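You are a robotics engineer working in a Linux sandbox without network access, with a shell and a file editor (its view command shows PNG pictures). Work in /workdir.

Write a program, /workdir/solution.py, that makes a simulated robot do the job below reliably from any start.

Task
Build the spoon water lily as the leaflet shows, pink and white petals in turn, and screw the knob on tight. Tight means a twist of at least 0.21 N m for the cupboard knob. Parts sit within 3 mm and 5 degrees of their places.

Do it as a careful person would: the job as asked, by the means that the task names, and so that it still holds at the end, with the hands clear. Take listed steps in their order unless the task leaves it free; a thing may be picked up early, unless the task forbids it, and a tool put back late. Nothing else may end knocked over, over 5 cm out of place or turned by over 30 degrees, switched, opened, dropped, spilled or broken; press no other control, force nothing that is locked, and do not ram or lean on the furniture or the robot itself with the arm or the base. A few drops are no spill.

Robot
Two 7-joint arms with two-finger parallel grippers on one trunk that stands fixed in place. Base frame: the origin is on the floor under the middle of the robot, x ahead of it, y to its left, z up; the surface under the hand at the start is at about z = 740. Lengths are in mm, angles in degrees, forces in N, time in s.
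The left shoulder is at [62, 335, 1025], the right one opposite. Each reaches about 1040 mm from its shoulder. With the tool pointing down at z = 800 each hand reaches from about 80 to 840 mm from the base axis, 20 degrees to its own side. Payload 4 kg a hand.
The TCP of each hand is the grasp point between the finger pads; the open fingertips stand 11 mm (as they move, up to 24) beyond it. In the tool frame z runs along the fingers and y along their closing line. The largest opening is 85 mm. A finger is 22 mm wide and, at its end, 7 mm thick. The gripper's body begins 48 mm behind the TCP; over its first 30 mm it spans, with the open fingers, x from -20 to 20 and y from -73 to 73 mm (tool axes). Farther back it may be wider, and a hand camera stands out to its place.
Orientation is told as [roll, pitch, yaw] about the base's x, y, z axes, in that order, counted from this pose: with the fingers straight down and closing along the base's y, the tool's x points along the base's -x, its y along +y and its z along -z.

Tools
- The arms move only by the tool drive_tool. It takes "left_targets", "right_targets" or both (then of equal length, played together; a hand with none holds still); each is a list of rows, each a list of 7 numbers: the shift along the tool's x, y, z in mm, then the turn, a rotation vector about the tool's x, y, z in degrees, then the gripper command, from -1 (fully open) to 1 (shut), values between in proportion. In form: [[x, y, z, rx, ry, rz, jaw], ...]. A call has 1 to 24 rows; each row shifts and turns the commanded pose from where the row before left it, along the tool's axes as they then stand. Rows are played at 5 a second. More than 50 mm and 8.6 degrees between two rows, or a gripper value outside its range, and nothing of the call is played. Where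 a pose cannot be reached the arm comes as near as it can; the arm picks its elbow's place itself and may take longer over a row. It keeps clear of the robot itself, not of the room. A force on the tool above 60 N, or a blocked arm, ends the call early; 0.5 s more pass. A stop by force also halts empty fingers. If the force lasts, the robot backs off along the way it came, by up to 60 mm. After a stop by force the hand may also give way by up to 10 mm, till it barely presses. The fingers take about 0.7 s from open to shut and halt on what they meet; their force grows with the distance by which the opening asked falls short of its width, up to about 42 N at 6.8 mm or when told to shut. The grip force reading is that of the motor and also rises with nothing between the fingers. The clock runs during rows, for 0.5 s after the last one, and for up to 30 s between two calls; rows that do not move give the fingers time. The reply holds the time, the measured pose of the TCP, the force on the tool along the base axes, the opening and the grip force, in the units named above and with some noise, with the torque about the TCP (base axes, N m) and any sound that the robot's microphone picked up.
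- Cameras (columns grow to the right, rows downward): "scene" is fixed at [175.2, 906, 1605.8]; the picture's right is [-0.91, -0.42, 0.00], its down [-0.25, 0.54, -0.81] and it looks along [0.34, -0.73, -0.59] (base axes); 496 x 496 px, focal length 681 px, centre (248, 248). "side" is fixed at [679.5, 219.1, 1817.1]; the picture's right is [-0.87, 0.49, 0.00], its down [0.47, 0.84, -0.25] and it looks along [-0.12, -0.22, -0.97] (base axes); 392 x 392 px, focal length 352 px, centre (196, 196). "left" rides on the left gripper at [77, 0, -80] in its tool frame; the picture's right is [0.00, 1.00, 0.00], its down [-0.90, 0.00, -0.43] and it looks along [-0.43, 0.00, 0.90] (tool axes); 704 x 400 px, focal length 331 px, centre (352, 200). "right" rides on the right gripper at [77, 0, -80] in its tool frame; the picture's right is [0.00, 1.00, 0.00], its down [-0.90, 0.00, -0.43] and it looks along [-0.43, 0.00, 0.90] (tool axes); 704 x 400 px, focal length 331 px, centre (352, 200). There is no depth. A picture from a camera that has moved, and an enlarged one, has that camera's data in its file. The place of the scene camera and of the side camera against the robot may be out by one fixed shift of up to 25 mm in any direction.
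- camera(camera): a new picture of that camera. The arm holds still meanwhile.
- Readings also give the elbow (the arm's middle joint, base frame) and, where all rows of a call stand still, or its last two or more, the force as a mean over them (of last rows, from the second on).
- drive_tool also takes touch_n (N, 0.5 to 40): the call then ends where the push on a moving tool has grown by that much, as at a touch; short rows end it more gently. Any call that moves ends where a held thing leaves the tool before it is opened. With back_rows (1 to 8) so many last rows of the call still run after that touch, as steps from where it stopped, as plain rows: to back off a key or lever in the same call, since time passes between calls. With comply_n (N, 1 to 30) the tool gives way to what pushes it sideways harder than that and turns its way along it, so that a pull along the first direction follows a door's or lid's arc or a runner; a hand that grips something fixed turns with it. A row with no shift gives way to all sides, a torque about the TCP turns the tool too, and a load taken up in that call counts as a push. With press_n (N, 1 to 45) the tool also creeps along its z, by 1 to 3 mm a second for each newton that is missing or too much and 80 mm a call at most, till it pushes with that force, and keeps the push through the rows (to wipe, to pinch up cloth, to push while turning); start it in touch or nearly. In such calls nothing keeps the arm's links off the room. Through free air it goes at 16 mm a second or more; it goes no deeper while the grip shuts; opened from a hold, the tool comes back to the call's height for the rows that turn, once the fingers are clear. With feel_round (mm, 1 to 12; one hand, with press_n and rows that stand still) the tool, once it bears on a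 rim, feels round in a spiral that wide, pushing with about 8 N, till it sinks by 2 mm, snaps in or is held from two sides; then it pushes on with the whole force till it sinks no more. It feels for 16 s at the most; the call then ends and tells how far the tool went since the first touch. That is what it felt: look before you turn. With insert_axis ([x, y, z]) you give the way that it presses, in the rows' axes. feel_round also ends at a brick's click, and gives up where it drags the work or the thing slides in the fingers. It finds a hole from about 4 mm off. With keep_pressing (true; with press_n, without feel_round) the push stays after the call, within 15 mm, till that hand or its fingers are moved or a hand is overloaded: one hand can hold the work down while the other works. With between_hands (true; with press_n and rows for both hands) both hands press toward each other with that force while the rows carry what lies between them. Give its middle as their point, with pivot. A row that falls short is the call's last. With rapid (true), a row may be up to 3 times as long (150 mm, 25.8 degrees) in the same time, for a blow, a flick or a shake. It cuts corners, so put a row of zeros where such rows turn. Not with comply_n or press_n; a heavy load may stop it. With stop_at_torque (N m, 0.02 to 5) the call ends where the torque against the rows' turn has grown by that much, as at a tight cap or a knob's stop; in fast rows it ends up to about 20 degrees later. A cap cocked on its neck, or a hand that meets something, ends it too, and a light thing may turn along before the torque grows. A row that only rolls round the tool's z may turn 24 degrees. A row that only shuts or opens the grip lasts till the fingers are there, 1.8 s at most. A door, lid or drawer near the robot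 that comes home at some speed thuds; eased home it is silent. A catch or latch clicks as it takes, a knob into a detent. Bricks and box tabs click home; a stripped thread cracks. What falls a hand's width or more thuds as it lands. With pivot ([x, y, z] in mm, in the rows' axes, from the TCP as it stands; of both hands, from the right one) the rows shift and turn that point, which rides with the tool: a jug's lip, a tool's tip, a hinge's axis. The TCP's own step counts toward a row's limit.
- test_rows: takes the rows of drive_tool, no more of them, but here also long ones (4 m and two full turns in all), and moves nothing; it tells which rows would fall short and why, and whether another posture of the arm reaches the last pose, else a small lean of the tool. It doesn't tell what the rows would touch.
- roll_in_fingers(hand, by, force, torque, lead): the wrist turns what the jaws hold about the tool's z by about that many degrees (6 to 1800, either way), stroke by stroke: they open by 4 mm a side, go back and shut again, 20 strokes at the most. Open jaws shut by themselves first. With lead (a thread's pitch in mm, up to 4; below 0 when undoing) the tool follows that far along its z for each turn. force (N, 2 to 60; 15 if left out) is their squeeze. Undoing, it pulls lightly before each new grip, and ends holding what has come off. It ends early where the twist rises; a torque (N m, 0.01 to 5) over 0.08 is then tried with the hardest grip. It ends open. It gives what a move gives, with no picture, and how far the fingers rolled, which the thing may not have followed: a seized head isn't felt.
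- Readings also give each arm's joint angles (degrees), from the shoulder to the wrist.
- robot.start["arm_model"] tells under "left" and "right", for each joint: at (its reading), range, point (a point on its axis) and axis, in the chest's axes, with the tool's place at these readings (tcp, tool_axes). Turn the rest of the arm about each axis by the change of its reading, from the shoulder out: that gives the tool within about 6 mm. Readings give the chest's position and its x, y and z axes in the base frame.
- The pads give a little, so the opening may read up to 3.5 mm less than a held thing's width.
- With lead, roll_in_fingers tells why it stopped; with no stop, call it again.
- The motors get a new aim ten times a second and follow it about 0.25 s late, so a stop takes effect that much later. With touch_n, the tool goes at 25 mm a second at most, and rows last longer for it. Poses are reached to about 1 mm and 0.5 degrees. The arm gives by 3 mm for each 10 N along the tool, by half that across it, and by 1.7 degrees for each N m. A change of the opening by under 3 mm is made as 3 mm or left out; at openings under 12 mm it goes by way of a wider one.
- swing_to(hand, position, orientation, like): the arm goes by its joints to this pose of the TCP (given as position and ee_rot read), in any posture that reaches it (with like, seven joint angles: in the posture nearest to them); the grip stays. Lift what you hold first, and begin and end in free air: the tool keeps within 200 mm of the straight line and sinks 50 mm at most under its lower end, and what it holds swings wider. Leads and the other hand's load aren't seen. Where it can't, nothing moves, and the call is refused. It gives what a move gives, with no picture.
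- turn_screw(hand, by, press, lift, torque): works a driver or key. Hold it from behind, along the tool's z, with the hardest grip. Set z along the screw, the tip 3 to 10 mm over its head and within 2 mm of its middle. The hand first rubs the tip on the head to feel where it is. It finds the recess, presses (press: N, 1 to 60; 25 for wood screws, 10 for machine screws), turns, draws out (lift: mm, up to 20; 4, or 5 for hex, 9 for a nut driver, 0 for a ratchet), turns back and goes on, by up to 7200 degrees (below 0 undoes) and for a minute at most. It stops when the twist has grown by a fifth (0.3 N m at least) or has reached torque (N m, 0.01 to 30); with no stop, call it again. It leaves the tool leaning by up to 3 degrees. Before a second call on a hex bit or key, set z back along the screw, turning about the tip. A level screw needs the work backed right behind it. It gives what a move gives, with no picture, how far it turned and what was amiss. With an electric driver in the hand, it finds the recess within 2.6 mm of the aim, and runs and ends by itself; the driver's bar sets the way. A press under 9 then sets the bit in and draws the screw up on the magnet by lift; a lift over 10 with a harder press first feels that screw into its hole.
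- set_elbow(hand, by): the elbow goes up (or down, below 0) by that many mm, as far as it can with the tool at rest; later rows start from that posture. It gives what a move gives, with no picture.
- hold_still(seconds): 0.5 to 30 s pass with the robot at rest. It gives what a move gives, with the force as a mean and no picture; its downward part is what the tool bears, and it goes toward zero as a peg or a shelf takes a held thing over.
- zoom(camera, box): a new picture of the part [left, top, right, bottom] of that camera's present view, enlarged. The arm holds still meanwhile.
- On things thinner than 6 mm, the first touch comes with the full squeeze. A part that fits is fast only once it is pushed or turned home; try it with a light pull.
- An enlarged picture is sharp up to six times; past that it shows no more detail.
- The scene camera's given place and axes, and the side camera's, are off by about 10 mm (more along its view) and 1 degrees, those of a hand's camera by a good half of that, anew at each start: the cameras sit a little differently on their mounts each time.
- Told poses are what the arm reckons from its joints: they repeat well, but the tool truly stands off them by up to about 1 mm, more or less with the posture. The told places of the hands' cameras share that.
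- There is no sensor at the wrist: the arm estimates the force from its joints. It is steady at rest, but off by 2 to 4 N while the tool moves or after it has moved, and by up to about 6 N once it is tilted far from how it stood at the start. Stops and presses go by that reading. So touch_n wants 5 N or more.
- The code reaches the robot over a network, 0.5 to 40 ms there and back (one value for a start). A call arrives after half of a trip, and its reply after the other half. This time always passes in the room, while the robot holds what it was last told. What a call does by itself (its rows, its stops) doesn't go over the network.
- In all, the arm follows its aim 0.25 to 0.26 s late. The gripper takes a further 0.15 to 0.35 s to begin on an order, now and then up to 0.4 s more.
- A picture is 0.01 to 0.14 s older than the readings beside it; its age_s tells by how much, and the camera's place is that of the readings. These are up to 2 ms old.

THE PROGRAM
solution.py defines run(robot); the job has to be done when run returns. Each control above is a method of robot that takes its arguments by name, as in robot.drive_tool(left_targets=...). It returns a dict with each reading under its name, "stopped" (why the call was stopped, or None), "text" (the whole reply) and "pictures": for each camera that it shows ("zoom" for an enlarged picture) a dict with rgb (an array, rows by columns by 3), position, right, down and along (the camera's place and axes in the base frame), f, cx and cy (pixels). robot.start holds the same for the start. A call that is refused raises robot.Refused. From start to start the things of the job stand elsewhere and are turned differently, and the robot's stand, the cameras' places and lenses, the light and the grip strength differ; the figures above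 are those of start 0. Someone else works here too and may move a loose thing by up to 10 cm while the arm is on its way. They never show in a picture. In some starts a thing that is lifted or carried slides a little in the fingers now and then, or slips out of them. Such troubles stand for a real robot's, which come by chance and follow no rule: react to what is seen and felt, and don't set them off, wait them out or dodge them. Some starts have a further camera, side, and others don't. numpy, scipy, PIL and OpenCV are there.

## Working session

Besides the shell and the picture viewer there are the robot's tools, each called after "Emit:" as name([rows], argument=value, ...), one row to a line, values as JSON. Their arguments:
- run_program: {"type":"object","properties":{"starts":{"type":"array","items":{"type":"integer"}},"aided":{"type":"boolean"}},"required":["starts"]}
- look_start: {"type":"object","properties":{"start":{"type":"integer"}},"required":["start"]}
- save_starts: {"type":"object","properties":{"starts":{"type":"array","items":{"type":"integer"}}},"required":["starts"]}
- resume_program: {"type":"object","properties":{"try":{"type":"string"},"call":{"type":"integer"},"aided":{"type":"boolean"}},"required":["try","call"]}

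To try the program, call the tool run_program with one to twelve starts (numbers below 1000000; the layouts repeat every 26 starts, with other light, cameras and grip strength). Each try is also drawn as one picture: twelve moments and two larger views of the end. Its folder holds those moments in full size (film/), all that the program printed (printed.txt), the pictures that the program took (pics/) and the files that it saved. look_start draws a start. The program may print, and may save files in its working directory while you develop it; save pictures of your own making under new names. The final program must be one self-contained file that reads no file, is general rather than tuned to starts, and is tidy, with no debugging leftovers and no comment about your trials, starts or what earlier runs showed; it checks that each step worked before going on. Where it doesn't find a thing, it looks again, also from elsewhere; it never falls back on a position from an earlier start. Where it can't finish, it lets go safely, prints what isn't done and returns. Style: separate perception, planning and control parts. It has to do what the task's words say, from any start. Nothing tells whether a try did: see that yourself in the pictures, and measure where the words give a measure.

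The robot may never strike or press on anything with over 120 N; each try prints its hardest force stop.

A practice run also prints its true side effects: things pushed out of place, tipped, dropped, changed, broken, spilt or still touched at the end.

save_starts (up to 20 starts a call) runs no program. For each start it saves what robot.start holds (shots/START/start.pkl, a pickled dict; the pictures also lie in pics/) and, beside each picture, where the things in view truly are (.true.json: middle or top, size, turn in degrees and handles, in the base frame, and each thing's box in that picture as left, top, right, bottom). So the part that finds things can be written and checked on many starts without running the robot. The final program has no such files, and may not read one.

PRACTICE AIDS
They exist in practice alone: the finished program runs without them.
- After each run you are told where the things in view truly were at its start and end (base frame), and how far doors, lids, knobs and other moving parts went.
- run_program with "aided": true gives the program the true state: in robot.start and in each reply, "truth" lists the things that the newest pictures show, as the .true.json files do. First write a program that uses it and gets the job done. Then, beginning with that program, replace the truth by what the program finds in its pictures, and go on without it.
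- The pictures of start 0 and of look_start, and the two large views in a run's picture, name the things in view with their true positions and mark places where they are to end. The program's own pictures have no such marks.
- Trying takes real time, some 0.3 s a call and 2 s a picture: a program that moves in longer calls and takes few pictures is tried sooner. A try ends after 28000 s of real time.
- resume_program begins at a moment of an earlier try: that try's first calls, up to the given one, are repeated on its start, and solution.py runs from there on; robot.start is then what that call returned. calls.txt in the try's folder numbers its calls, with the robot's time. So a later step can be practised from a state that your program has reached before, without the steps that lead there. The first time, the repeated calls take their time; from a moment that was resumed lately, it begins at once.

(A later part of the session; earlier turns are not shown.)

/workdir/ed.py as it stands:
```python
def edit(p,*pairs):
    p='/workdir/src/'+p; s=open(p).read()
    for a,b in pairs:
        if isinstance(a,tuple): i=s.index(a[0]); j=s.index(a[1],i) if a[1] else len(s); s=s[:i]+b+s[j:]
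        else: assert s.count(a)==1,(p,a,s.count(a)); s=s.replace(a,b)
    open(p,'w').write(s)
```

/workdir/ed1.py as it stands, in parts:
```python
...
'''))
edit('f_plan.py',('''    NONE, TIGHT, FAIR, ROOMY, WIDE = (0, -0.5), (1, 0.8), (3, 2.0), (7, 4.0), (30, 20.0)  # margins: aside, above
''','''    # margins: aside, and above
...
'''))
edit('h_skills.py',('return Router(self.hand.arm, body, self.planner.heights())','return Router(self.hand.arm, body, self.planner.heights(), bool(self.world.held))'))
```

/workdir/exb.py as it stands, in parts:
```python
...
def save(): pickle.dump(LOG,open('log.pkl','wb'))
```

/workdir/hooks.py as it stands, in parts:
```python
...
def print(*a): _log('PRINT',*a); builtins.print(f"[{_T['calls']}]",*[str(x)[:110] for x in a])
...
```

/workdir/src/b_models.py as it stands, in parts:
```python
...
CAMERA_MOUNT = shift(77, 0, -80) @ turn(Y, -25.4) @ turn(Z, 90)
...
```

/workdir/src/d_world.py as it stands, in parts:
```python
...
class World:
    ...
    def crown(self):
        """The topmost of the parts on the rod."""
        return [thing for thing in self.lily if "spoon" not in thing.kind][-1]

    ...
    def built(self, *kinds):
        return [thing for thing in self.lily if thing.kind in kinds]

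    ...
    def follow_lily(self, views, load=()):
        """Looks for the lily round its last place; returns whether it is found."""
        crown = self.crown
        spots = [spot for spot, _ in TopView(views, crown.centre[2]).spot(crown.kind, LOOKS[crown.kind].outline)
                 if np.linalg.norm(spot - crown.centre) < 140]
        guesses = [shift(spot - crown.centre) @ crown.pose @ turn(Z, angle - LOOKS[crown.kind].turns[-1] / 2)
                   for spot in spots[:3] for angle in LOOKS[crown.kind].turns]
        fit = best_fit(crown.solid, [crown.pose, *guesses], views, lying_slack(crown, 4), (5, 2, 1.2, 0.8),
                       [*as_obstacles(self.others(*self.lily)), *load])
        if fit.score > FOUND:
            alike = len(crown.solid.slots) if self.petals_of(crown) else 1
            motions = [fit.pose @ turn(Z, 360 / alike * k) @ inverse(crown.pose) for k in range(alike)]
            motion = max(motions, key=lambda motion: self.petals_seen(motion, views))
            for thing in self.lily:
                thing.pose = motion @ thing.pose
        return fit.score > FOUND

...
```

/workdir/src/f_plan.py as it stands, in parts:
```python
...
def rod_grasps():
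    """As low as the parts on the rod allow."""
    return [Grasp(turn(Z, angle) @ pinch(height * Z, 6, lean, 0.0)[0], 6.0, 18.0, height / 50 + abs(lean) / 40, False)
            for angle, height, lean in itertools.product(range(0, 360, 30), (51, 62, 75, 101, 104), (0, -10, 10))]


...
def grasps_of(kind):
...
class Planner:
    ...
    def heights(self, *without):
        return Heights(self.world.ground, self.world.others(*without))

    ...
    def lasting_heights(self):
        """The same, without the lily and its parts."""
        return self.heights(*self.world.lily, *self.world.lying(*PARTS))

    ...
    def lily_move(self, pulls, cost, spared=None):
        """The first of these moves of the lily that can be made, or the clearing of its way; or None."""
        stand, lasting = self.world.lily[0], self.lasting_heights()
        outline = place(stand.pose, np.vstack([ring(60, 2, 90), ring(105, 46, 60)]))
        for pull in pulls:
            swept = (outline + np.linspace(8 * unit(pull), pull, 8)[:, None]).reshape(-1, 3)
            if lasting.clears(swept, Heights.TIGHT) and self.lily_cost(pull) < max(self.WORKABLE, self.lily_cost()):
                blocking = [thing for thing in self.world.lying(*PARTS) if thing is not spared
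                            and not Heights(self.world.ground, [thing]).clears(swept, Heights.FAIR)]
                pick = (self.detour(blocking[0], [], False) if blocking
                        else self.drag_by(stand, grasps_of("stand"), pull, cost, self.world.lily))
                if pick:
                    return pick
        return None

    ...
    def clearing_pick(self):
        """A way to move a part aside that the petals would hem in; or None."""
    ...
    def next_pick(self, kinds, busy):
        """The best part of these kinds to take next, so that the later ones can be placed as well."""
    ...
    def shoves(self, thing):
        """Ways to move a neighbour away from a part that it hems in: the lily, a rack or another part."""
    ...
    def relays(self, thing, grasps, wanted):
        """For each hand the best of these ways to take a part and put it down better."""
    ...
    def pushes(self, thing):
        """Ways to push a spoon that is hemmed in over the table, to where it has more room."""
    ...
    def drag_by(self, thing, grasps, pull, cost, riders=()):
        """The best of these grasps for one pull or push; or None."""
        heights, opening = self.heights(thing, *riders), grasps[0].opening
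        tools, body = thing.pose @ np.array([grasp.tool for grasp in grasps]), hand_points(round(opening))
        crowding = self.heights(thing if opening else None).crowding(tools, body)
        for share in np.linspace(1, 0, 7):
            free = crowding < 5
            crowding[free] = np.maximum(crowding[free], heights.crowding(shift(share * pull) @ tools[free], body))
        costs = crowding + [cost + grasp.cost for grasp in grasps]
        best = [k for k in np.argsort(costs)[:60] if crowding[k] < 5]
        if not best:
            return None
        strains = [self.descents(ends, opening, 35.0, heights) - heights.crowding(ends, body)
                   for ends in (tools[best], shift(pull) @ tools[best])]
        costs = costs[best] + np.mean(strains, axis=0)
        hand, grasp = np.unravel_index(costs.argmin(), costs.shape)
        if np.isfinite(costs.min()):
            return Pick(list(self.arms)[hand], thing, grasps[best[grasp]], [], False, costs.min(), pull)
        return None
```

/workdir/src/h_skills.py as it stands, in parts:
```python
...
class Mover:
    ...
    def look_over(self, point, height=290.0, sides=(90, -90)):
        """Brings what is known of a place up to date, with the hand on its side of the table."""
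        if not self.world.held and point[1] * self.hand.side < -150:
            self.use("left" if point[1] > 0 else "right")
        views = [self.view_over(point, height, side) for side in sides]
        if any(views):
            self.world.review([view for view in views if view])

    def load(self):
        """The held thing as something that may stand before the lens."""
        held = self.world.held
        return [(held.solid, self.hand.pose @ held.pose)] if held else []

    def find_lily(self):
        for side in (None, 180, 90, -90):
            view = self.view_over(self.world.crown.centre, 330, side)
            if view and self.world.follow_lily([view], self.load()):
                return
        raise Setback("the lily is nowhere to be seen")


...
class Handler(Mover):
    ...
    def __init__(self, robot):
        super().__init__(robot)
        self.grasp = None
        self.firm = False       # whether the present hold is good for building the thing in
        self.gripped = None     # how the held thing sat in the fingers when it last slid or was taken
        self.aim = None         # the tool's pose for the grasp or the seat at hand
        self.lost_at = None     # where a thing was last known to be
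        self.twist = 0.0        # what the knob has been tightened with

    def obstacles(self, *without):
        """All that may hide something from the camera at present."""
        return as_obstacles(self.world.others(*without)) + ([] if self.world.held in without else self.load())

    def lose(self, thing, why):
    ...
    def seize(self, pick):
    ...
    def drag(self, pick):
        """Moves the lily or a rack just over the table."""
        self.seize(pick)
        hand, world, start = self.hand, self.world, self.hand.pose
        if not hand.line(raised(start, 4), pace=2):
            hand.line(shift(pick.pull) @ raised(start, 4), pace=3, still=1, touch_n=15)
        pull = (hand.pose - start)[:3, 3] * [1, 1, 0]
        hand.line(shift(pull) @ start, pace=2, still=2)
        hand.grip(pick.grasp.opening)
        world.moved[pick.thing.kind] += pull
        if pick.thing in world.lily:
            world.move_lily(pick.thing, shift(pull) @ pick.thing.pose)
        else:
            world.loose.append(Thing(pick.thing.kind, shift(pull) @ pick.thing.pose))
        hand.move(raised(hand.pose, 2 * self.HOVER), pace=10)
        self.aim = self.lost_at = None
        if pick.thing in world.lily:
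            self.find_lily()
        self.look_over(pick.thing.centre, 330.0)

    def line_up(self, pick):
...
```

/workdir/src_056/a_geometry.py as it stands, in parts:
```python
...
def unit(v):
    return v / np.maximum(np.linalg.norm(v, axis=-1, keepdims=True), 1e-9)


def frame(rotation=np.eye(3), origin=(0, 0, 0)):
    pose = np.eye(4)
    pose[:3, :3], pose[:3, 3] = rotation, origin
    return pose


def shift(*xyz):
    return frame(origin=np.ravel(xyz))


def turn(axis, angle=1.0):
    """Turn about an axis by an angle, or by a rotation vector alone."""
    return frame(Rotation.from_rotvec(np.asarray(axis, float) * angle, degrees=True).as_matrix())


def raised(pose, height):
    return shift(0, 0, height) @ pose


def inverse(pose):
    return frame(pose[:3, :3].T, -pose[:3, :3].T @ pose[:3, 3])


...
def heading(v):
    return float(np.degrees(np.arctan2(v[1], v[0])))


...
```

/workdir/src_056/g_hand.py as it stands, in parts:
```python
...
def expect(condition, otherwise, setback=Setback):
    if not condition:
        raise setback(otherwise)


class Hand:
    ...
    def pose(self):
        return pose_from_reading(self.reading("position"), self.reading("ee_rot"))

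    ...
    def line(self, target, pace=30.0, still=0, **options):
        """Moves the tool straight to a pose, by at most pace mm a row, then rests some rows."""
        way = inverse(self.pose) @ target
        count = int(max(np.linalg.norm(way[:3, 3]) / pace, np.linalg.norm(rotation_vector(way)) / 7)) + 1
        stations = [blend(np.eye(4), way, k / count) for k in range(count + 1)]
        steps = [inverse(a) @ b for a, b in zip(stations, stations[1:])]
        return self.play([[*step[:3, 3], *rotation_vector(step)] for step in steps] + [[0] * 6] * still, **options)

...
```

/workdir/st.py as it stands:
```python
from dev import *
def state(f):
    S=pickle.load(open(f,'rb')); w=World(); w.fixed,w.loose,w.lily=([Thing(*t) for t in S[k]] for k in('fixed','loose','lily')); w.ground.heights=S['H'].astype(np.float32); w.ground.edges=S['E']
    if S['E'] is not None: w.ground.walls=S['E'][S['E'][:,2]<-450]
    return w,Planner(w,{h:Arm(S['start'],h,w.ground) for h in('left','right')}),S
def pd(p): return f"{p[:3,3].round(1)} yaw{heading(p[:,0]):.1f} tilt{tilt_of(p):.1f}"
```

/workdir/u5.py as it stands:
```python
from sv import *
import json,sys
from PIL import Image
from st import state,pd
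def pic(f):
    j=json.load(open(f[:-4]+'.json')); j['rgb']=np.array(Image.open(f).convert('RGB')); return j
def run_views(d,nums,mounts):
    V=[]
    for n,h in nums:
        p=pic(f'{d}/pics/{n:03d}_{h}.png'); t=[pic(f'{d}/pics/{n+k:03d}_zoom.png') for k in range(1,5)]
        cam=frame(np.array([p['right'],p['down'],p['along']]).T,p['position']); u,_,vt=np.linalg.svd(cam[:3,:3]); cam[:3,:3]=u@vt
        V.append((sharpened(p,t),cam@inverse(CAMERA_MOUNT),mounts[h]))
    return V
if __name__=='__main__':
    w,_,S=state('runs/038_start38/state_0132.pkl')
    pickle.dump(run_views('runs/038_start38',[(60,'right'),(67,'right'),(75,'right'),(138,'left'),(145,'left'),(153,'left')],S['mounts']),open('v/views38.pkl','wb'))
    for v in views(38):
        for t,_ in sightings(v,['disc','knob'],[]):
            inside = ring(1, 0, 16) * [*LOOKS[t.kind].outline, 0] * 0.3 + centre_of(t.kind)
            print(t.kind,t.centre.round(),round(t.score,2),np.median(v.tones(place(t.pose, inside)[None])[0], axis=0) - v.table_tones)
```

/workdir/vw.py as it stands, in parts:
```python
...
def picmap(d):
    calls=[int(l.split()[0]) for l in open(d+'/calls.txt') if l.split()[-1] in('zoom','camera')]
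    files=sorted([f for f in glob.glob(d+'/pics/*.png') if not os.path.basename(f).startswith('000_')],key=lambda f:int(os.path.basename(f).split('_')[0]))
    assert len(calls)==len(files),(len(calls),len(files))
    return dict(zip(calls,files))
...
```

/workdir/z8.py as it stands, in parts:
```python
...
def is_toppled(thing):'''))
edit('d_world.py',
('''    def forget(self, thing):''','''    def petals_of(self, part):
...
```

```bash
cd /workdir; sed -n 163,184p runs/065_start224/log.txt | cut -c1-190; cat dev.py | head -50; sed -n 843,858p runs/065_start224/calls.txt; cat hooks.py | head -120; sed -n 60,154p src/b_models.py
```

```text
[806 1132s] TAKE right teaspoon [ 440.5 -192.   740.3] yaw90.7 tilt27.1 pitch5 roll-0 w8 lean32 direct slot 3 cost 0.4
[819 1152s]    close_in d=[-0.77 -0.13  0.72] r=[-0.2  0.7 -0.4] score 0.79 n210 
[825 1158s]    check_hold d=[-0.28  0.2  -0.08] r=[ 0.2  0.1 -0.3] score 0.70 n22 
[825 1158s]    take width 8.0  
[827 1159s]    call swing_to {} stopped: stopped (right hand): the held thing left the tool {'heard': 'thud'} [498.5, -190.0, 882.5] [-0.2, -1.0, 0.5] 0.0 [0.2, -0.03, -0.02]
[827 1167s] PRINT Trying again: a swing was stopped: stopped (right hand): the held thing left the tool; the commanded pose is now the measured one.
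[827 1167s]    at right [24. 39. -0. 85. 11. 70. -6.] [ 498. -190.  882.] open 0.0
[844 1177s]    review +teaspoon [ 599.6 -207.6  740.7] yaw-167.7 tilt28.6 s0.83
[844 1177s]    look_over [ 469. -204.  750.] []  
[844 1177s] TAKE right stand [ 653.7 -154.4  742.7] yaw-0.4 tilt0.1 pitch-0 roll-0 w6 lean0 DRAG slot None cost 6.2
[852 1197s]    measure_base d=[ 0.16  0.39 -0.97] r=[-0. -0. -0.] score 0.82 n359 
[869 1222s]    find_lily d=[-46.29  81.91   1.45] r=[  0.1   0.2 -12.8] score 0.80 n406 
[883 1230s]    look_over [ 653. -153.  755.] []  
[883 1230s]    drag pull [  0. 100.   0.] moved {'stand': array([ 1.9, 95.8,  0. ])}  
[883 1230s] TAKE right stand [ 653.3 -153.1  743.1] yaw-13.2 tilt0.3 pitch-0 roll-0 w6 lean0 DRAG slot None cost 6.2
[891 1255s]    measure_base d=[-0.22  0.25 -1.16] r=[-0.  -0.   0.1] score 0.82 n343 
[897 1266s]    call drive_tool {'touch_n': 15} stopped: stopped in row 5 (right hand): the held thing left the tool {} [656.6, -66.7, 888.8] [-0.6, -2.2, -0.2] 0.0 [0.44, 0.06, 0.07]
[908 1281s]    find_lily d=[-53.83  67.21   1.01] r=[0.1 0.1 2. ] score 0.79 n406 
[923 1292s]    look_over [ 650. -153.  755.] []  
[923 1292s]    drag pull [  0. 100.   0.] moved {'stand': array([  5.8, 182.4,   0. ])}  
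[923 1292s] TAKE right stand [ 649.9 -152.8  743.1] yaw-11.2 tilt0.5 pitch-0 roll-0 w6 lean0 DRAG slot None cost 6.2
[930 1314s]    measure_base d=[ 0.26  0.45 -1.32] r=[-0.1 -0.   0.1] score 0.81 n348 
import glob,pickle
from mont import mont
exec(''.join(open(f).read() for f in sorted(glob.glob('/workdir/src/*.py'))))
np.set_printoptions(precision=2,suppress=True,linewidth=170)
def draw(view,solid,pose,col=(0,255,0),img=None,sp=1.0):
    img=view.rgb[:,:,::-1].copy() if img is None else img
    l,d,o,t=solid.visible_edges(place(inverse(pose),view.eye),sp); P=place(pose,l)
    for u in view.project(P[view.shows(P)]): cv2.circle(img,(int(u[0]*16),int(u[1]*16)),8,col,-1,cv2.LINE_AA,4)
    return img
def start(s): return pickle.load(open(f'/workdir/shots/{s}/start.pkl','rb'))
843 1177.5 s zoom
844 1177.5 s zoom
845 1188.4 s drive_tool
846 1191.1 s swing_to
847 1193.7 s swing_to
848 1194.8 s hold_still
849 1194.8 s camera
850 1195.6 s drive_tool
851 1196.6 s hold_still
852 1196.6 s zoom
853 1198.4 s drive_tool
854 1200.1 s drive_tool
855 1201.2 s drive_tool
856 1202.3 s drive_tool
857 1207.7 s drive_tool
858 1210.4 s drive_tool
import pickle,time,os,traceback,builtins,zlib,base64
_S=pickle.loads(zlib.decompress(base64.b64decode(_RESUME))) if _RESUME else None
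np.set_printoptions(precision=2,suppress=True,linewidth=200)
_STOP=10**9
_LOG=open('log.txt','w'); _T={'calls':_S['calls'] if _S else 0,'job':None,'n':0,'fit':None}
def _log(*a):
    j=_T['job']; builtins.print(f"[{_T['calls']} {j.hand.readings['time_s'] if j else 0:.0f}s]",*a,file=_LOG,flush=True)
def print(*a): _log('PRINT',*a); builtins.print(f"[{_T['calls']}]",*[str(x)[:110] for x in a])
def _pd(p): return f"{p[:3,3].round(1)} yaw{heading(p[:,0]):.1f} tilt{tilt_of(p):.1f}"
class _Robot:
    def __init__(s,r):
        s._r=r; s.start=dict(r.start); s.Refused=r.Refused
        if _S: s.start.update(arm_model=_S['start']['arm_model'],pictures={n:{**p,'rgb':np.zeros((400,704,3),np.uint8)} for n,p in _S['start']['pictures'].items()}); s.start={**_S['start'],**s.start}; s.start.update(r.hold_still(seconds=0.5) if 'left_position' not in r.start else {}) 
        _T['start']={**{k:v for k,v in s.start.items() if k not in('pictures','truth')},'pictures':{n:{a:b for a,b in p.items() if a!='rgb'} for n,p in s.start['pictures'].items() if n in('left','right')}}
    def __getattr__(s,n):
        def f(**k):
            try: r=getattr(s._r,n)(**k)
            except s.Refused as e:
                h=_T['job'].hand; _log('   REFUSED',n,e,'from',h.posture,h.pose[:3,3],{a:np.array(b) for a,b in k.items() if a in('like','position','orientation')},'other',[(o.posture,o.pose[:3,3]) for o in _T['job'].hands.values() if o is not h]); raise
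            _T['calls']+=1
            hp=r.get('hardest press of base, trunk or arm so far',_T.get('hp'))
            if hp!=_T.get('hp'):
                _T['hp']=hp; print('PRESS',hp,n); _log('   PRESS',hp,n,{a:np.array(b) for a,b in k.items() if a in('like','position','orientation')},'before',_T.get('last'),'now',[(r.get(h+'_joint angles'),r.get(h+'_position'),r.get(h+'_elbow')) for h in('left','right')])
            _T['last']=[(r.get(h+'_joint angles'),r.get(h+'_position')) for h in('left','right')]
            if _T['calls']>_STOP: raise SystemExit
            if r.get('stopped') or 'sound' in str(list(r)) or n=='roll_in_fingers' or 'feel_round' in k:
                h=_T['job'].hand.name; _log('   call',n,{a:b for a,b in k.items() if a in('touch_n','press_n','feel_round','stop_at_torque')},'stopped:',str(r.get('stopped')).replace('the force on the tool changed by as much as was asked','touch').split('; the commanded')[0],{a:b for a,b in r.items() if not a.startswith(('left','right','chest')) and not a.startswith(('stopped','hardest')) and a not in('text','pictures','time_s','truth')},r.get(h+'_position'),r.get(h+'_force'),r.get(h+'_width'),r.get(h+'_ft_torque'))
            return r
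        return f
def _draw(view,solid,pose,tag):
    img=view.rgb[:,:,::-1].copy(); l,d,o,t=solid.visible_edges(place(inverse(pose),view.eye),1.5); P=place(pose,l)
    for u in view.project(P[view.shows(P)]): cv2.circle(img,(int(u[0]*16),int(u[1]*16)),10,(0,255,0),-1,cv2.LINE_AA,4)
    os.makedirs('fit',exist_ok=True); cv2.imwrite(f"fit_{_T['calls']:04d}_{tag}.jpg",img,[1,80])
_fs,_bf=fit_solid,best_fit
def fit_solid(solid,pose,views,*a,**k):
    f=_fs(solid,pose,views,*a,**k); _T['fit']=(solid,views[-1],f); return f
def best_fit(solid,poses,views,*a,**k):
    f=_bf(solid,poses,views,*a,**k); _T['fit']=(solid,views[-1],f); return f
def _wrap(cls,name,before=None,after=None,pic=False):
    old=getattr(cls,name)
    def f(s,*a,**k):
        b=before(s,*a,**k) if before else None; t=time.process_time()
        try: r=old(s,*a,**k)
        except Setback:
            if pic and _T['fit']: so,v,ft=_T['fit']; _draw(v,so,ft.pose,name+'_FAIL'); _log('  ',name,'FAIL score %.2f n%d'%(ft.score,ft.count),_pd(ft.pose))
            raise
        sc=''
        if pic: so,v,ft=_T['fit']; sc='score %.2f n%d'%(ft.score,ft.count); _draw(v,so,ft.pose,name)
        if after: _log('  ',name,after(s,b,r,*a,**k),sc,'cpu%.0f'%(time.process_time()-t) if time.process_time()-t>3 else '')
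        return r
    setattr(cls,name,f)
def _dd(a,b): d=inverse(a)@b; return f"d={d[:3,3]} r={rotation_vector(d).round(1)}"
def _gd(g,T): u=-g.tool[:3,2]; return 'pitch%.0f roll%.0f w%.0f lean%.0f'%(np.degrees(np.arctan2(u[0],u[2])),np.degrees(np.arcsin(u[1])),g.width,angle_between(T[:3,2],-Z))
def _state(j):
    w=j.world; pickle.dump({'fixed':[(t.kind,t.pose,t.score) for t in w.fixed],'loose':[(t.kind,t.pose,t.score) for t in w.loose],'lily':[(t.kind,t.pose,t.score) for t in w.lily],'H':w.ground.heights.astype(np.int16),'E':w.ground.edges,'mounts':{n:h.mount for n,h in j.hands.items()},'hand':j.hand.name,'start':_T['start']},open(f"state_{_T['calls']:04d}.pkl",'wb'))
_wrap(Job,'reach_for',lambda s,p:(_log('TAKE',p.hand,p.thing.kind,_pd(p.thing.pose),_gd(p.grasp,p.thing.pose@p.grasp.tool),'direct' if p.direct else 'DRAG' if p.pull is not None else 'RELAY' if p.seats else 'CLEAR','slot',p.seats[0].slot if p.seats else None,'cost %.1f'%p.cost),_state(s)))
_wrap(Job,'take',None,lambda s,b,r,p:f'width {s.hand.opening}')
_wrap(Job,'drag',None,lambda s,b,r,p:f'pull {p.pull} moved {dict(s.world.moved)}')
_wrap(Job,'lose',lambda s,t,why:_log('   LOSE',t.kind,_pd(t.pose),'opening',s.hand.opening))
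_wrap(Job,'let_go',lambda s,r:s.hand.pose@s.world.held.pose,lambda s,b,r,*a:_pd(b))
_wrap(Job,'recover',lambda s:(_state(s),_log('   at',s.hand.name,s.hand.posture.round(),s.hand.pose[:3,3].round(),'open',s.hand.opening)))
_rv=World.review
def _review(w,views):
    old=list(w.loose); P={t:t.pose for t in old}; _rv(w,views)
    ch=[f'-{t.kind} {_pd(t.pose)}' for t in old if t not in w.loose]+[f'+{t.kind} {_pd(t.pose)} s{t.score:.2f}' for t in w.loose if t not in old]+[f'~{t.kind} {_dd(P[t],t.pose)}' for t in w.loose if t in old and t.pose is not P[t]]
    if ch and len(views)<6: _log('   review','; '.join(ch))
World.review=_review
_wrap(Job,'close_in',lambda s,t,g:t.pose,lambda s,b,r,t,g:_dd(b,t.pose),True)
_wrap(Job,'check_hold',lambda s:(s.world.held.pose,s.firm),lambda s,b,r:_dd(b[0],s.world.held.pose)+(' UNFIRM' if b[1] and not s.firm else ''),True)
_wrap(Job,'measure_base',lambda s,t,*a:t.pose,lambda s,b,r,t,*a:_dd(b,t.pose),True)
_wrap(Job,'insert',None,lambda s,b,r,seat:'slot %s lean %.0f '%(r.slot,angle_between(s.hand.pose[:3,2],-Z))+_dd(r.pose,s.hand.pose@s.world.held.pose)+f' F={s.hand.reading("force")}')
def _cf(s,b,r,kind,seats,views):
    if r: t=s.world.lily[-1]; return _dd(min(seats,key=lambda q:np.linalg.norm(q.pose-t.pose)).pose,_T['fit'][2].pose if len(seats)==1 else t.pose)
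    return 'FAIL '+kind+' '+_pd(_T['fit'][2].pose)
_wrap(Job,'confirm',None,_cf,True)
_wrap(Job,'line_up',lambda s,p:misalignment(s.world),lambda s,b,r,p:'LINE %.1f -> %.1f'%(b,misalignment(s.world)),True)
_wrap(Job,'push',None,lambda s,b,r,p:f'pull {p.pull}')
_wrap(Job,'calibrate_on',None,lambda s,b,r,t:f'{t.kind} {_pd(t.pose)} {r} {_dd(CAMERA_MOUNT,s.hand.mount)} miss {_T.get("miss")}')
_fm=fit_mount
def fit_mount(m): r=_fm(m); _T['miss']=(len(m),round(r[1],2)); return r
_wrap(Job,'survey',None,lambda s,b,r:f'missing {s.world.missing()}')
_wrap(Job,'look_over',None,lambda s,b,r,p,*a:f'{p.round()} {s.world.missing()}')
_wrap(Job,'tighten',lambda s:s.hand.pose,lambda s,b,r:f'{r:.3f} {_dd(b,s.hand.pose)}')
_wrap(Job,'find_lily',lambda s:s.world.crown.pose,lambda s,b,r:_dd(b,s.world.crown.pose),True)
_init=Job.__init__
def _i(s,r):
    _init(s,r); _T['job']=s
    if _S:
        w=s.world; w.fixed,w.loose,w.lily=([Thing(*t) for t in _S[k]] for k in('fixed','loose','lily')); w.ground.heights=_S['H'].astype(np.float32); w.ground.edges=_S['E']; w.ground.walls=_S['E'][_S['E'][:,2]<-450]
        for n,h in s.hands.items(): h.mount=_S['mounts'][n]
        s.hand=s.hands[_S['hand']]
Job.__init__=_i
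_run=run
def run(robot):
    try: _run(_Robot(robot))
    except Exception: _log(traceback.format_exc()); raise
    finally: _state(_T['job']); _log('END cpu %.0f'%time.process_time())
def rack_solid(length, columns, pitch, slot_width):
    places = [shift(x, (k - (columns - 1) / 2) * pitch, RACK_HEIGHT) for k in range(columns) for x in (-12, 12)]
    block = corners([-40, 40], [-length / 2, length / 2], [0, RACK_HEIGHT])
    return Solid([Convex(block, "grey")], [slot_mark(pose, slot_width) for pose in places])


def tin_solid():
    """A fluted wall round a floor with a hole."""
    rim = ring(1, TIN_HEIGHT, 160)
    rim[:, :2] *= 56.0 + 1.1 * np.cos(np.linspace(0, 40 * np.pi, 160, endpoint=False))[:, None]
    stave = [(r, side * r * 0.268, z) for r, z in ((42, 0), (43, 0), (52, 15.3), (53, 15.3)) for side in (-1, 1)]
    wall = [Convex(place(turn(Z, angle), stave)) for angle in range(0, 360, 30)]
    marks = [Mark(rim, "green"), Mark(ring(43.2, TIN_FLOOR, 48), "plain"), Mark(ring(3.5, TIN_FLOOR, 24), "plain")]
    return Solid(wall + [lathe([(43, 0), (43, TIN_FLOOR - 0.2)], count=12)], marks)


def knob_solid():
    """Eight lobes on a short foot."""
    profile = [(7.6, 6), (16.1, 11.8), (16.2, 19.5), (11.6, 24.8), (2, KNOB_HEIGHT)]
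    bar = np.vstack([ring(radius, z, 24) * [1, 0.62, 1] for radius, z in profile])
    return Solid([Convex(place(turn(Z, angle), bar), "orange", 170) for angle in np.arange(22.5, 180, 45)]
                 + [lathe([(9, 0), (9, 1.6), (6.5, 6.5)], "orange")], [underside_mark(9, 0, "plain")])


def leaflet_solid():
    """A leaning board on a prop. The origin is under the middle of its lower edge."""
    board = place(shift(0, 0, 9) @ turn(Y, LEAFLET_LEAN), corners([0, 2], [-210, 210], [0, 297]))
    prop = np.vstack([board + [3, 0, -2], corners([5, 190], [-210, 210], [0, 7])]) * [1, 0.995, 1]
    return Solid([Convex(board, "paper", 170), Convex(prop)])


def under_board(leaflet, points):
    """Whether points are in the open space under either end of the leaflet's board."""
    x, y, z = place(inverse(leaflet.pose), points).T
    return (np.abs(y) > 170) & (z > 4) & (x > 10 + z * np.tan(np.radians(LEAFLET_LEAN)))


TABLE, LEAFLET_LEAN = 740.0, 31.0
ROOM = np.array([[100.0, -900.0], [1100.0, 900.0]])
ROD_TOP, STAND_SEAT, RACK_HEIGHT = 111.0, 22.0, 22.5
TIN_FLOOR, TIN_HEIGHT, DISC_HEIGHT, KNOB_HEIGHT = 2.0, 16.0, 12.3, 26.0

SOUP_SPOON = dict(width=10.0, bend=20.0, stem=28.6, waist=(15.5, 7.1), bowl=(25.5, 55.8, 37.6, 7.5, 1.0))
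SHAPES = {
    "stand": Solid([lathe([(59.7, 0), (59.7, 10.5), (56.4, 13)], "black", 48), lathe([(25, 2), (25, STAND_SEAT)]),
                    lathe([(3, 5), (3, ROD_TOP - 1.2), (1.8, ROD_TOP)], "steel", 12)]),
    "tin": tin_solid(),
    "large hub": Hub(38.0, 15.0, 32.0, 8, 30.0, 11.0),
    "small hub": Hub(28.0, 12.0, 43.0, 6, 20.0, 9.0),
    "disc": Solid([lathe([(26, 0), (26, DISC_HEIGHT - 1.1), (24.9, DISC_HEIGHT)], "yellow", 48)],
                  [Mark(ring(3.5, DISC_HEIGHT, 24), "plain"), underside_mark(3.5, DISC_HEIGHT - 1.6, "plain"),
                   underside_mark(24.5, 0)]),
    "knob": knob_solid(),
    "pink spoon": Spoon("pink", **SOUP_SPOON),
    "white spoon": Spoon("white", **SOUP_SPOON),
    "teaspoon": Spoon("purple", 8.0, 19.3, 20.9, (11.8, 5.6), (18.0, 41.5, 27.9, 5.3, 0.7)),
    "long rack": rack_solid(230, 4, 60, 11),
    "short rack": rack_solid(146, 3, 52, 9),
    "leaflet": leaflet_solid(),
    "finished lily": Solid([lathe([(112, 0), (112, 70), (26, 130)])]),
}

CAMERA_MOUNT = shift(77, 0, -80) @ turn(Y, -25.4) @ turn(Z, 90)
WIDEST = 85.0


def fingertip(opening):
    """How far the fingertips stand beyond the TCP; they swing forward as they close."""
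    return float(np.sqrt(57.5 ** 2 - (opening / 2 - 5.6) ** 2) - 33.0)


def prism(half_depth, outline):
    return np.array([(x, y, z) for x in (-half_depth, half_depth) for y, z in outline], float)


@functools.cache
def fingers_solid(opening):
    inner, tip = opening / 2, fingertip(opening)
    swing = opening / WIDEST
    one_side = [corners([-11, 11], [inner, inner + 7], [tip - 38, tip]),
                prism(8, [(inner + 6, tip - 7), (inner + 10, tip - 7), (inner + 13, tip - 15),
                          (inner + 13, tip - 40), (inner + 6, tip - 40)]),
                prism(15, [(inner + 1, tip - 38), (inner + 14, tip - 36), (inner + 33, tip - 41),
                           (65 + 5 * swing, -58 - 25 * swing), (58 + 5 * swing, -72 - 21 * swing), (30, -88)]),
                prism(20, [(inner + 2, tip - 50), (inner + 13, tip - 44), (20, -84), (7, -78)])]
    return Solid([Convex(points * [1, side, 1]) for points in one_side for side in (-1, 1)])


HAND_BODY = Solid([
    Convex(prism(15, [(-17, -48), (17, -48), (-42, -80), (42, -80), (-36, -97), (36, -97)])),
    lathe([(40, -96), (40, -260)], count=12), lathe([(45, -250), (62, -290), (62, -330), (45, -360)], count=12),
    Convex(corners([-56, -30], [-17, 17], [-119, -78])),
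    Convex(place(CAMERA_MOUNT, corners([-20, 20], [-15, 15], [-29, -3]))),
    Convex(np.vstack([corners([35], [-8, 8], [-125, -113]), corners([72], [-8, 8], [-109, -97])])),
    Convex(corners([30, 81], [-46, 46], [-161, -135]))])
```

```bash
cd /workdir; cat > t4.py <<'E'
from st import *
w,pl,S=state('runs/065_start224/state_0844.pkl')
for t in w.lily+w.loose: print(t.kind,pd(t.pose))
t0=time.time()
p=pl.next_pick(['teaspoon'],'right'); print(p.hand,p.thing.kind,pd(p.thing.pose),p.cost,p.pull,p.grasp.tool.round(2),time.time()-t0)
E
python t4.py; ls runs/065_start224/fit_08[4-9]*; grep -n "left the tool" runs/065_start224/log.txt | cut -c1-220
```

```text
stand [ 653.7 -154.4  742.7] yaw-0.4 tilt0.1
tin [ 653.7 -154.4  764.7] yaw57.8 tilt0.0
large hub [ 653.7 -154.4  766.7] yaw-120.2 tilt0.2
white spoon [ 639.4 -179.2  771. ] yaw-120.3 tilt1.9
pink spoon [ 661.1 -181.8  771.6] yaw-75.5 tilt2.2
pink spoon [ 683.7 -146.6  769.4] yaw14.6 tilt0.5
white spoon [ 669.8 -127.6  769.9] yaw59.8 tilt0.1
white spoon [ 628.4 -140.4  771.9] yaw149.7 tilt2.8
pink spoon [ 645.8 -124.8  770.6] yaw104.9 tilt0.7
pink spoon [ 626.5 -162.1  772. ] yaw-165.2 tilt3.1
white spoon [ 678.6 -168.1  771.4] yaw-29.9 tilt2.9
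small hub [ 653.7 -154.4  798.7] yaw149.3 tilt0.0
disc [ 722.1 -523.5  740.9] yaw1.2 tilt0.0
teaspoon [ 589.1 -471.1  742.2] yaw-102.6 tilt27.6
teaspoon [591.2  60.8 740.3] yaw-43.4 tilt28.2
short rack [ 675.2 -321.1  742. ] yaw8.2 tilt0.0
teaspoon [ 481.2 -378.7  741.2] yaw40.2 tilt27.3
teaspoon [ 629.  -437.8  742.1] yaw3.1 tilt28.6
teaspoon [ 784.6 -566.9  741.3] yaw72.8 tilt28.1
long rack [668.9 170.9 741.8] yaw1.6 tilt0.0
knob [ 825.2 -389.8  741.7] yaw24.1 tilt0.0
teaspoon [ 599.6 -207.6  740.7] yaw-167.7 tilt28.6
runs/065_start224/fit_0852_measure_base.jpg
runs/065_start224/fit_0869_find_lily.jpg
runs/065_start224/fit_0891_measure_base.jpg
167:[827 1159s]    call swing_to {} stopped: stopped (right hand): the held thing left the tool {'heard': 'thud'} [498.5, -190.0, 882.5] [-0.2, -1.0, 0.5] 0.0 [0.2, -0.03, -0.02]
168:[827 1167s] PRINT Trying again: a swing was stopped: stopped (right hand): the held thing left the tool; the commanded pose is now the measured one.
179:[897 1266s]    call drive_tool {'touch_n': 15} stopped: stopped in row 5 (right hand): the held thing left the tool {} [656.6, -66.7, 888.8] [-0.6, -2.2, -0.2] 0.0 [0.44, 0.06, 0.07]
185:[940 1329s]    call drive_tool {'touch_n': 15} stopped: stopped in row 4 (right hand): the held thing left the tool {} [651.0, -73.6, 890.3] [-0.4, -1.4, 1.3] 0.0 [0.41, 0.06, 0.05]
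191:[981 1390s]    call drive_tool {'touch_n': 15} stopped: stopped in row 11 (right hand): the held thing left the tool {} [654.2, -51.2, 883.5] [0.2, 0.3, -0.4] 0.0 [0.05, 0.09, 0.02]
197:[1023 1448s]    call drive_tool {'touch_n': 15} stopped: stopped in row 24 (right hand): the held thing left the tool {} [655.8, -80.2, 890.7] [0.5, -0.2, -0.1] 0.0 [0.07, -0.06, 0.07]
204:[1064 1512s]    call drive_tool {} stopped: stopped in row 2 (right hand): the held thing left the tool {} [652.9, -109.0, 882.0] [0.1, -0.6, 0.5] 0.0 [0.21, 0.11, -0.07]
210:[1106 1572s]    call drive_tool {'touch_n': 15} stopped: stopped in row 10 (right hand): the held thing left the tool {} [649.9, -45.8, 883.8] [-0.6, -1.0, -0.1] 0.0 [0.23, 0.11, 0.02]
224:[1175 1677s]    call drive_tool {'touch_n': 15} stopped: stopped in row 7 (right hand): the held thing left the tool {} [657.1, -55.3, 888.2] [-0.4, -1.1, 0.3] 0.0 [0.29, -0.04, 0.02]
230:[1218 1739s]    call drive_tool {'touch_n': 15} stopped: stopped in row 6 (right hand): the held thing left the tool {} [654.5, -58.7, 888.1] [-0.7, -1.0, 0.4] 0.0 [0.24, -0.23, 0.02]
236:[1258 1798s]    call drive_tool {'touch_n': 15} stopped: stopped in row 11 (right hand): the held thing left the tool {} [651.1, -44.8, 883.6] [-1.6, -2.1, -2.4] 0.0 [0.5, -0.09, 0.06]
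262:[1465 2087s]    call drive_tool {'touch_n': 15} stopped: stopped in row 9 (right hand): the held thing left the tool {} [657.3, -51.0, 889.7] [0.2, -1.1, 0.5] 0.0 [0.32, 0.15, 0.0]Traceback (most recent call last):
  File "/workdir/t4.py", line 4, in <module>
    t0=time.time()
       ^^^^
NameError: name 'time' is not defined. Did you forget to import 'time'?
```

```bash
cd /workdir; sed -i 's/^from st import \*/from st import *\nimport time/' t4.py; python t4.py | tail -6; python - <<'E'
from vw import *
d='runs/065_start224'; pm=picmap(d)
for c in sorted(pm):
    if 848<c<872:
        j=json.load(open(pm[c][:-4]+'.json')); cam=frame(np.array([j['right'],j['down'],j['along']]).T,j['position']); print(c,os.path.basename(pm[c]),(cam@inverse(CAMERA_MOUNT))[:3,3].round())
E
sed -n 856,866p runs/065_start224/calls.txt; sed -n 892,902p runs/065_start224/calls.txt
```

```text
knob [ 825.2 -389.8  741.7] yaw24.1 tilt0.0
teaspoon [ 599.6 -207.6  740.7] yaw-167.7 tilt28.6
right teaspoon [ 481.2 -378.7  741.2] yaw40.2 tilt27.3 0.4454467202006509 None [[ 1.   -0.   -0.09  7.47]
 [-0.   -1.    0.    0.  ]
 [-0.09  0.   -1.   41.55]
 [ 0.    0.    0.    1.  ]] 0.8670008182525635
849 903_right.png [ 654. -155.  907.]
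852 906_zoom.png [ 654. -155.  906.]
865 919_right.png [ 619.  -23. 1043.]
866 920_zoom.png [ 619.  -23. 1043.]
867 921_zoom.png [ 619.  -23. 1043.]
868 922_zoom.png [ 619.  -23. 1043.]
869 923_zoom.png [ 619.  -23. 1043.]
856 1202.3 s drive_tool
857 1207.7 s drive_tool
858 1210.4 s drive_tool
859 1212.5 s drive_tool
860 1214.6 s drive_tool
861 1216.5 s drive_tool
862 1218.0 s drive_tool
863 1220.6 s swing_to
864 1221.6 s hold_still
865 1221.6 s camera
866 1221.6 s zoom
892 1257.0 s drive_tool
893 1258.8 s drive_tool
894 1259.9 s drive_tool
895 1261.0 s drive_tool
896 1266.3 s drive_tool
897 1268.1 s drive_tool
898 1271.0 s drive_tool
899 1272.3 s drive_tool
900 1274.2 s drive_tool
901 1276.0 s drive_tool
902 1280.0 s swing_to
```

```bash
cd /workdir; cat mont.py; python - <<'E'
from PIL import Image
ims=[Image.open(f'runs/065_start224/{f}').convert('RGB') for f in ('fit_0852_measure_base.jpg','fit_0869_find_lily.jpg')]
ims=[i.resize((900,int(900*i.height/i.width))) for i in ims]
o=Image.new('RGB',(1800,ims[0].height)); [o.paste(i,(900*k,0)) for k,i in enumerate(ims)]; o.save('v/top.png')
E
```

```text
import sys, cv2, numpy as np
def mont(files, out, cols=2, scale=1.0, labels=True):
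    ims=[cv2.imread(f) if isinstance(f,str) else f for f in files]
    h=max(i.shape[0] for i in ims); w=max(i.shape[1] for i in ims)
    rows=(len(ims)+cols-1)//cols
    M=np.zeros((rows*h,cols*w,3),np.uint8)
    for k,i in enumerate(ims):
        r,c=divmod(k,cols); M[r*h:r*h+i.shape[0],c*w:c*w+i.shape[1]]=i
        if labels and isinstance(files[k],str):
            cv2.putText(M,'/'.join(files[k].split('/')[-3::2]),(c*w+4,r*h+14),0,0.45,(0,255,255),1)
    if scale!=1: M=cv2.resize(M,None,fx=scale,fy=scale,interpolation=cv2.INTER_AREA if scale<1 else cv2.INTER_CUBIC)
    cv2.imwrite(out,M)
if __name__=='__main__':
    mont(sys.argv[4:],sys.argv[1],int(sys.argv[2]),float(sys.argv[3]))
```

View /workdir/v/top.png

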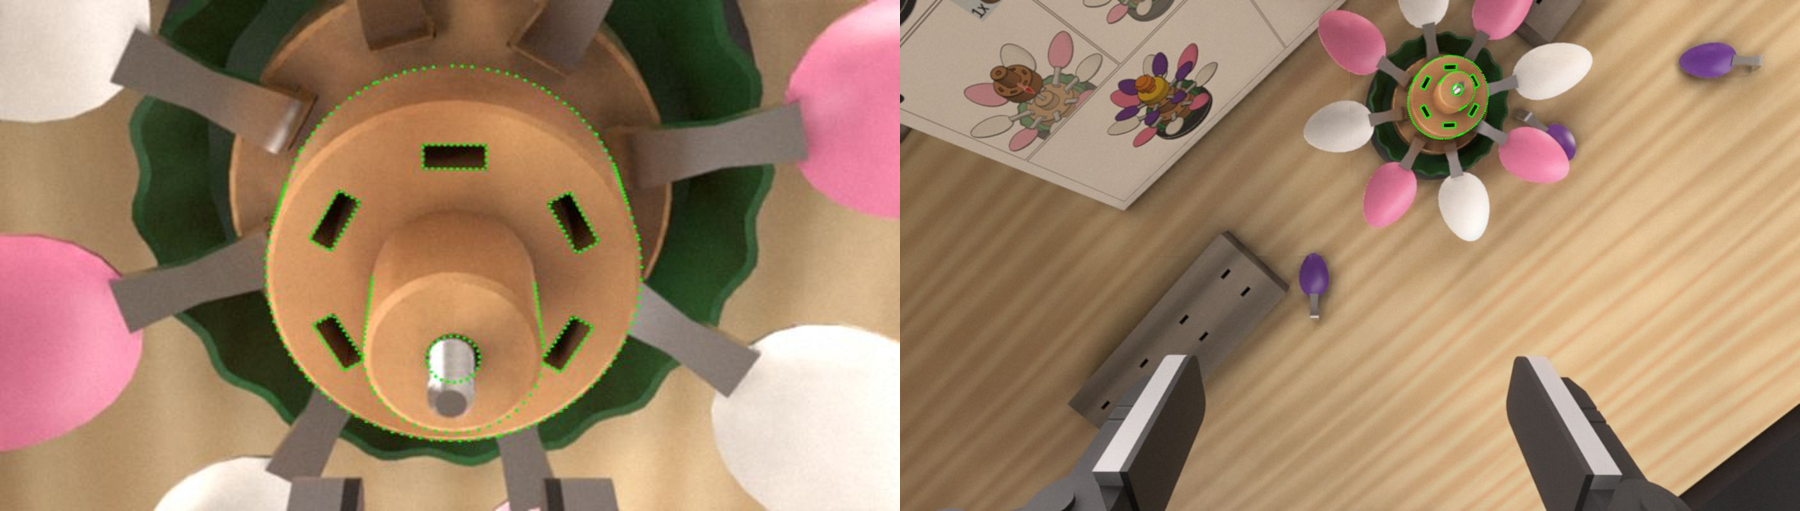

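```bash
cd /workdir; python - <<'E'
from ed import edit
edit('f_plan.py',('itertools.product(range(0, 360, 30), (51, 62, 75, 101, 104), (0, -10, 10))]','itertools.product(range(0, 360, 30), (51, 62, 75), (0, -10, 10))]'),
('''        stand, lasting = self.world.lily[0], self.lasting_heights()
''','''        stand, lasting = self.world.lily[0], self.lasting_heights()
        handle, = self.world.built("small hub") or [stand]      # over that hub too little of the rod is free
'''),
('self.drag_by(stand, grasps_of("stand"), pull, cost, self.world.lily))','self.drag_by(handle, grasps_of(handle.kind), pull, cost, self.world.lily))'),
('''        heights, opening = self.heights(thing, *riders), grasps[0].opening
''','''        heights, opening = self.heights(thing, *riders), grasps[0].opening
        grasps = [grasp for grasp in grasps if grasp.opening == opening]
'''))
edit('h_skills.py',('''        """Moves the lily or a rack just over the table."""
        self.seize(pick)
        hand, world, start = self.hand, self.world, self.hand.pose
        if not hand.line(raised(start, 4), pace=2):
            hand.line(shift(pick.pull) @ raised(start, 4), pace=3, still=1, touch_n=15)
''','''        """Moves the lily or a rack just over the table; held by a hub, the lily slides on it."""
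        self.seize(pick)
        hand, world, start = self.hand, self.world, self.hand.pose
        lift, push = (0, 22) if "hub" in pick.thing.kind else (4, 15)
        if not hand.line(raised(start, lift), pace=2):
            hand.line(shift(pick.pull) @ raised(start, lift), pace=3, still=1, touch_n=push)
'''),
('''        self.aim = self.lost_at = None
        if pick.thing in world.lily:
            self.find_lily()
        self.look_over(pick.thing.centre, 330.0)
''','''        self.lost_at = None
        if pick.thing in world.lily:
            self.find_lily()
            expect((pick.thing.centre - start[:3, 3]) @ unit(pick.pull) > 10, "the lily has not followed")
        self.aim = None
        self.look_over(pick.thing.centre, 330.0)
'''))
edit('d_world.py',('''            motions = [fit.pose @ turn(Z, 360 / alike * k) @ inverse(crown.pose) for k in range(alike)]
''','''            level = shift(*fit.pose[:2, 3], crown.pose[2, 3]) @ turn(Z, heading(fit.pose[:, 0]))
            motions = [level @ turn(Z, 360 / alike * k) @ inverse(crown.pose) for k in range(alike)]
'''))
E
cat > t4.py <<'E'
from st import *
import time
w,pl,S=state('runs/065_start224/state_0844.pkl')
t0=time.time(); th=w.loose[-1]
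def sh(p): print(p.hand,p.thing.kind,pd(p.thing.pose),round(p.cost,2),p.pull,p.grasp.width,p.grasp.tool.round(2).tolist(),time.time()-t0)
sh(pl.clearing_pick())
for p in pl.pushes(th): sh(p)
for p in pl.relays(th,grasps_of('teaspoon'),[]): sh(p)
for p in pl.shoves(th): sh(p)
E
python t4.py
```

```text
right small hub [ 653.7 -154.4  798.7] yaw149.3 tilt0.0 6.11 [  0. 100.   0.] 24 [[-0.99, -0.13, 0.0, 0.0], [-0.13, 0.99, 0.0, 0.0], [0.0, 0.0, -1.0, 53.14], [0.0, 0.0, 0.0, 1.0]] 8.472776174545288
right teaspoon [ 599.6 -207.6  740.7] yaw-167.7 tilt28.6 7.39 [-113.08   75.56    0.  ] 0.0 [[-0.74, -0.64, 0.21, 19.18], [-0.67, 0.68, -0.31, 32.98], [0.06, -0.37, -0.93, 37.02], [0.0, 0.0, 0.0, 1.0]] 13.663594961166382
right teaspoon [ 599.6 -207.6  740.7] yaw-167.7 tilt28.6 6.42 [-96.17  96.17   0.  ] 0.0 [[-0.81, -0.48, 0.34, 22.58], [-0.56, 0.79, -0.22, 32.72], [-0.16, -0.37, -0.91, 37.53], [0.0, 0.0, 0.0, 1.0]] 13.66374945640564
right teaspoon [ 599.6 -207.6  740.7] yaw-167.7 tilt28.6 6.9 [-75.56 113.08   0.  ] 0.0 [[0.86, 0.27, 0.42, 25.99], [0.41, -0.87, -0.28, 34.98], [0.29, 0.42, -0.86, 39.15], [0.0, 0.0, 0.0, 1.0]] 13.663867712020874
right small hub [ 653.7 -154.4  798.7] yaw149.3 tilt0.0 6.11 [  0. 100.   0.] 24 [[-0.99, -0.13, 0.0, 0.0], [-0.13, 0.99, 0.0, 0.0], [0.0, 0.0, -1.0, 53.14], [0.0, 0.0, 0.0, 1.0]] 14.489525079727173
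```

```bash
cd /workdir; python - <<'E'
from ed import edit
edit('f_plan.py',('''        grasps = [grasp for grasp in grasps if grasp.opening == opening]
''',''),
('''        handle, = self.world.built("small hub") or [stand]      # over that hub too little of the rod is free
''','''        handle, = self.world.built("small hub") or [stand]      # over that hub too little of the rod is free
        grasps = [grasp for grasp in grasps_of(handle.kind) if grasp.width < 30]
'''),
('self.drag_by(handle, grasps_of(handle.kind), pull, cost, self.world.lily))','self.drag_by(handle, grasps, pull, cost, self.world.lily))'))
edit('h_skills.py',('''        hand, world, start = self.hand, self.world, self.hand.pose
        lift, push''','''        hand, world, start, former = self.hand, self.world, self.hand.pose, pick.thing.centre
        lift, push'''),('(pick.thing.centre - start[:3, 3]) @ unit(pick.pull) > 10','(pick.thing.centre - former) @ unit(pick.pull) > 10'))
E
python build.py hooks.py runs/065_start224/state_0844.pkl
```

```text
(no output)
```

Emit:
resume_program(try="065_start224", call=844)

```text
start 224: the program ran to its end; ended at 2897 s after 1213 calls; force stops 0; side effects: none; picture: runs/066_start224/film.png
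truly, at the start (base frame, mm): lily stand middle [654.0, -154.0, 795.0], turned 96.0 degrees; tart tin middle [470.0, -208.0, 748.0], turned -179.0 degrees; large hub middle [525.0, -450.0, 756.0], turned -90.0 degrees; soup spoon middle [828.0, 166.0, 743.0], turned 123.0 degrees; soup spoon middle [329.0, 172.0, 743.0], turned 30.0 degrees; soup spoon middle [616.0, 119.0, 760.0], turned -9.0 degrees; soup spoon middle [436.0, -19.0, 743.0], turned -83.0 degrees; soup spoon middle [756.0, 298.0, 743.0], turned 65.0 degrees; soup spoon middle [474.0, 266.0, 743.0], turned -117.0 degrees; soup spoon middle [506.0, -16.0, 743.0], turned -23.0 degrees; soup spoon middle [473.0, 99.0, 743.0], turned 60.0 degrees; small hub middle [427.0, -352.0, 761.0], turned -42.0 degrees; teaspoon middle [615.0, 37.0, 742.0], turned -44.0 degrees; teaspoon middle [507.0, -358.0, 742.0], turned 40.0 degrees; teaspoon middle [663.0, -436.0, 742.0], turned 3.0 degrees; teaspoon middle [691.0, -293.0, 761.0], turned -146.0 degrees
truly, at the end (base frame, mm): lily stand middle [591.0, -170.0, 795.0], turned 98.0 degrees; tart tin middle [591.0, -169.0, 770.0], turned -156.0 degrees; large hub middle [591.0, -170.0, 780.0], turned 152.0 degrees; soup spoon middle [529.0, -138.0, 787.0], turned 152.0 degrees; soup spoon middle [570.0, -104.0, 787.0], turned 107.0 degrees; soup spoon middle [624.0, -109.0, 787.0], turned 62.0 degrees; soup spoon middle [611.0, -237.0, 787.0], turned -73.0 degrees; soup spoon middle [652.0, -203.0, 787.0], turned -28.0 degrees; soup spoon middle [525.0, -191.0, 787.0], turned -163.0 degrees; soup spoon middle [558.0, -231.0, 787.0], turned -118.0 degrees; soup spoon middle [657.0, -150.0, 787.0], turned 17.0 degrees; small hub middle [591.0, -170.0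, 818.0], turned 89.0 degrees; teaspoon middle [592.0, -121.0, 817.0], turned 89.0 degrees; teaspoon middle [548.0, -193.0, 817.0], turned -151.0 degrees; teaspoon middle [632.0, -196.0, 817.0], turned -31.0 degrees; teaspoon middle [590.0, -219.0, 817.0], turned -91.0 degrees
[897] Trying again: the teaspoon is no longer where it was.
[947] Trying again: the teaspoon is no longer where it was.
[997] Trying again: the teaspoon is no longer where it was.
[1048] Trying again: the teaspoon is no longer where it was.
[1098] Trying again: the teaspoon is no longer where it was.
[1148] Trying again: the teaspoon is no longer where it was.
[1198] Trying again: the teaspoon lies otherwise than it seemed.
[1210] Trying again: the teaspoon is no longer where it was.
[1259] Trying again: the teaspoon is no longer where it was.
[1310] Trying again: the teaspoon is no longer where it was.
[1360] Trying again: the teaspoon lies otherwise than it seemed.
[1373] Trying again: the teaspoon lies otherwise than it seemed.
[1382] Trying again: the teaspoon lies otherwise than it seemed.
[1661] Trying again: the arm has no room to take the teaspoon so.
[2055] The lily is built, and its knob is tightened with about 0.28 N m.
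```

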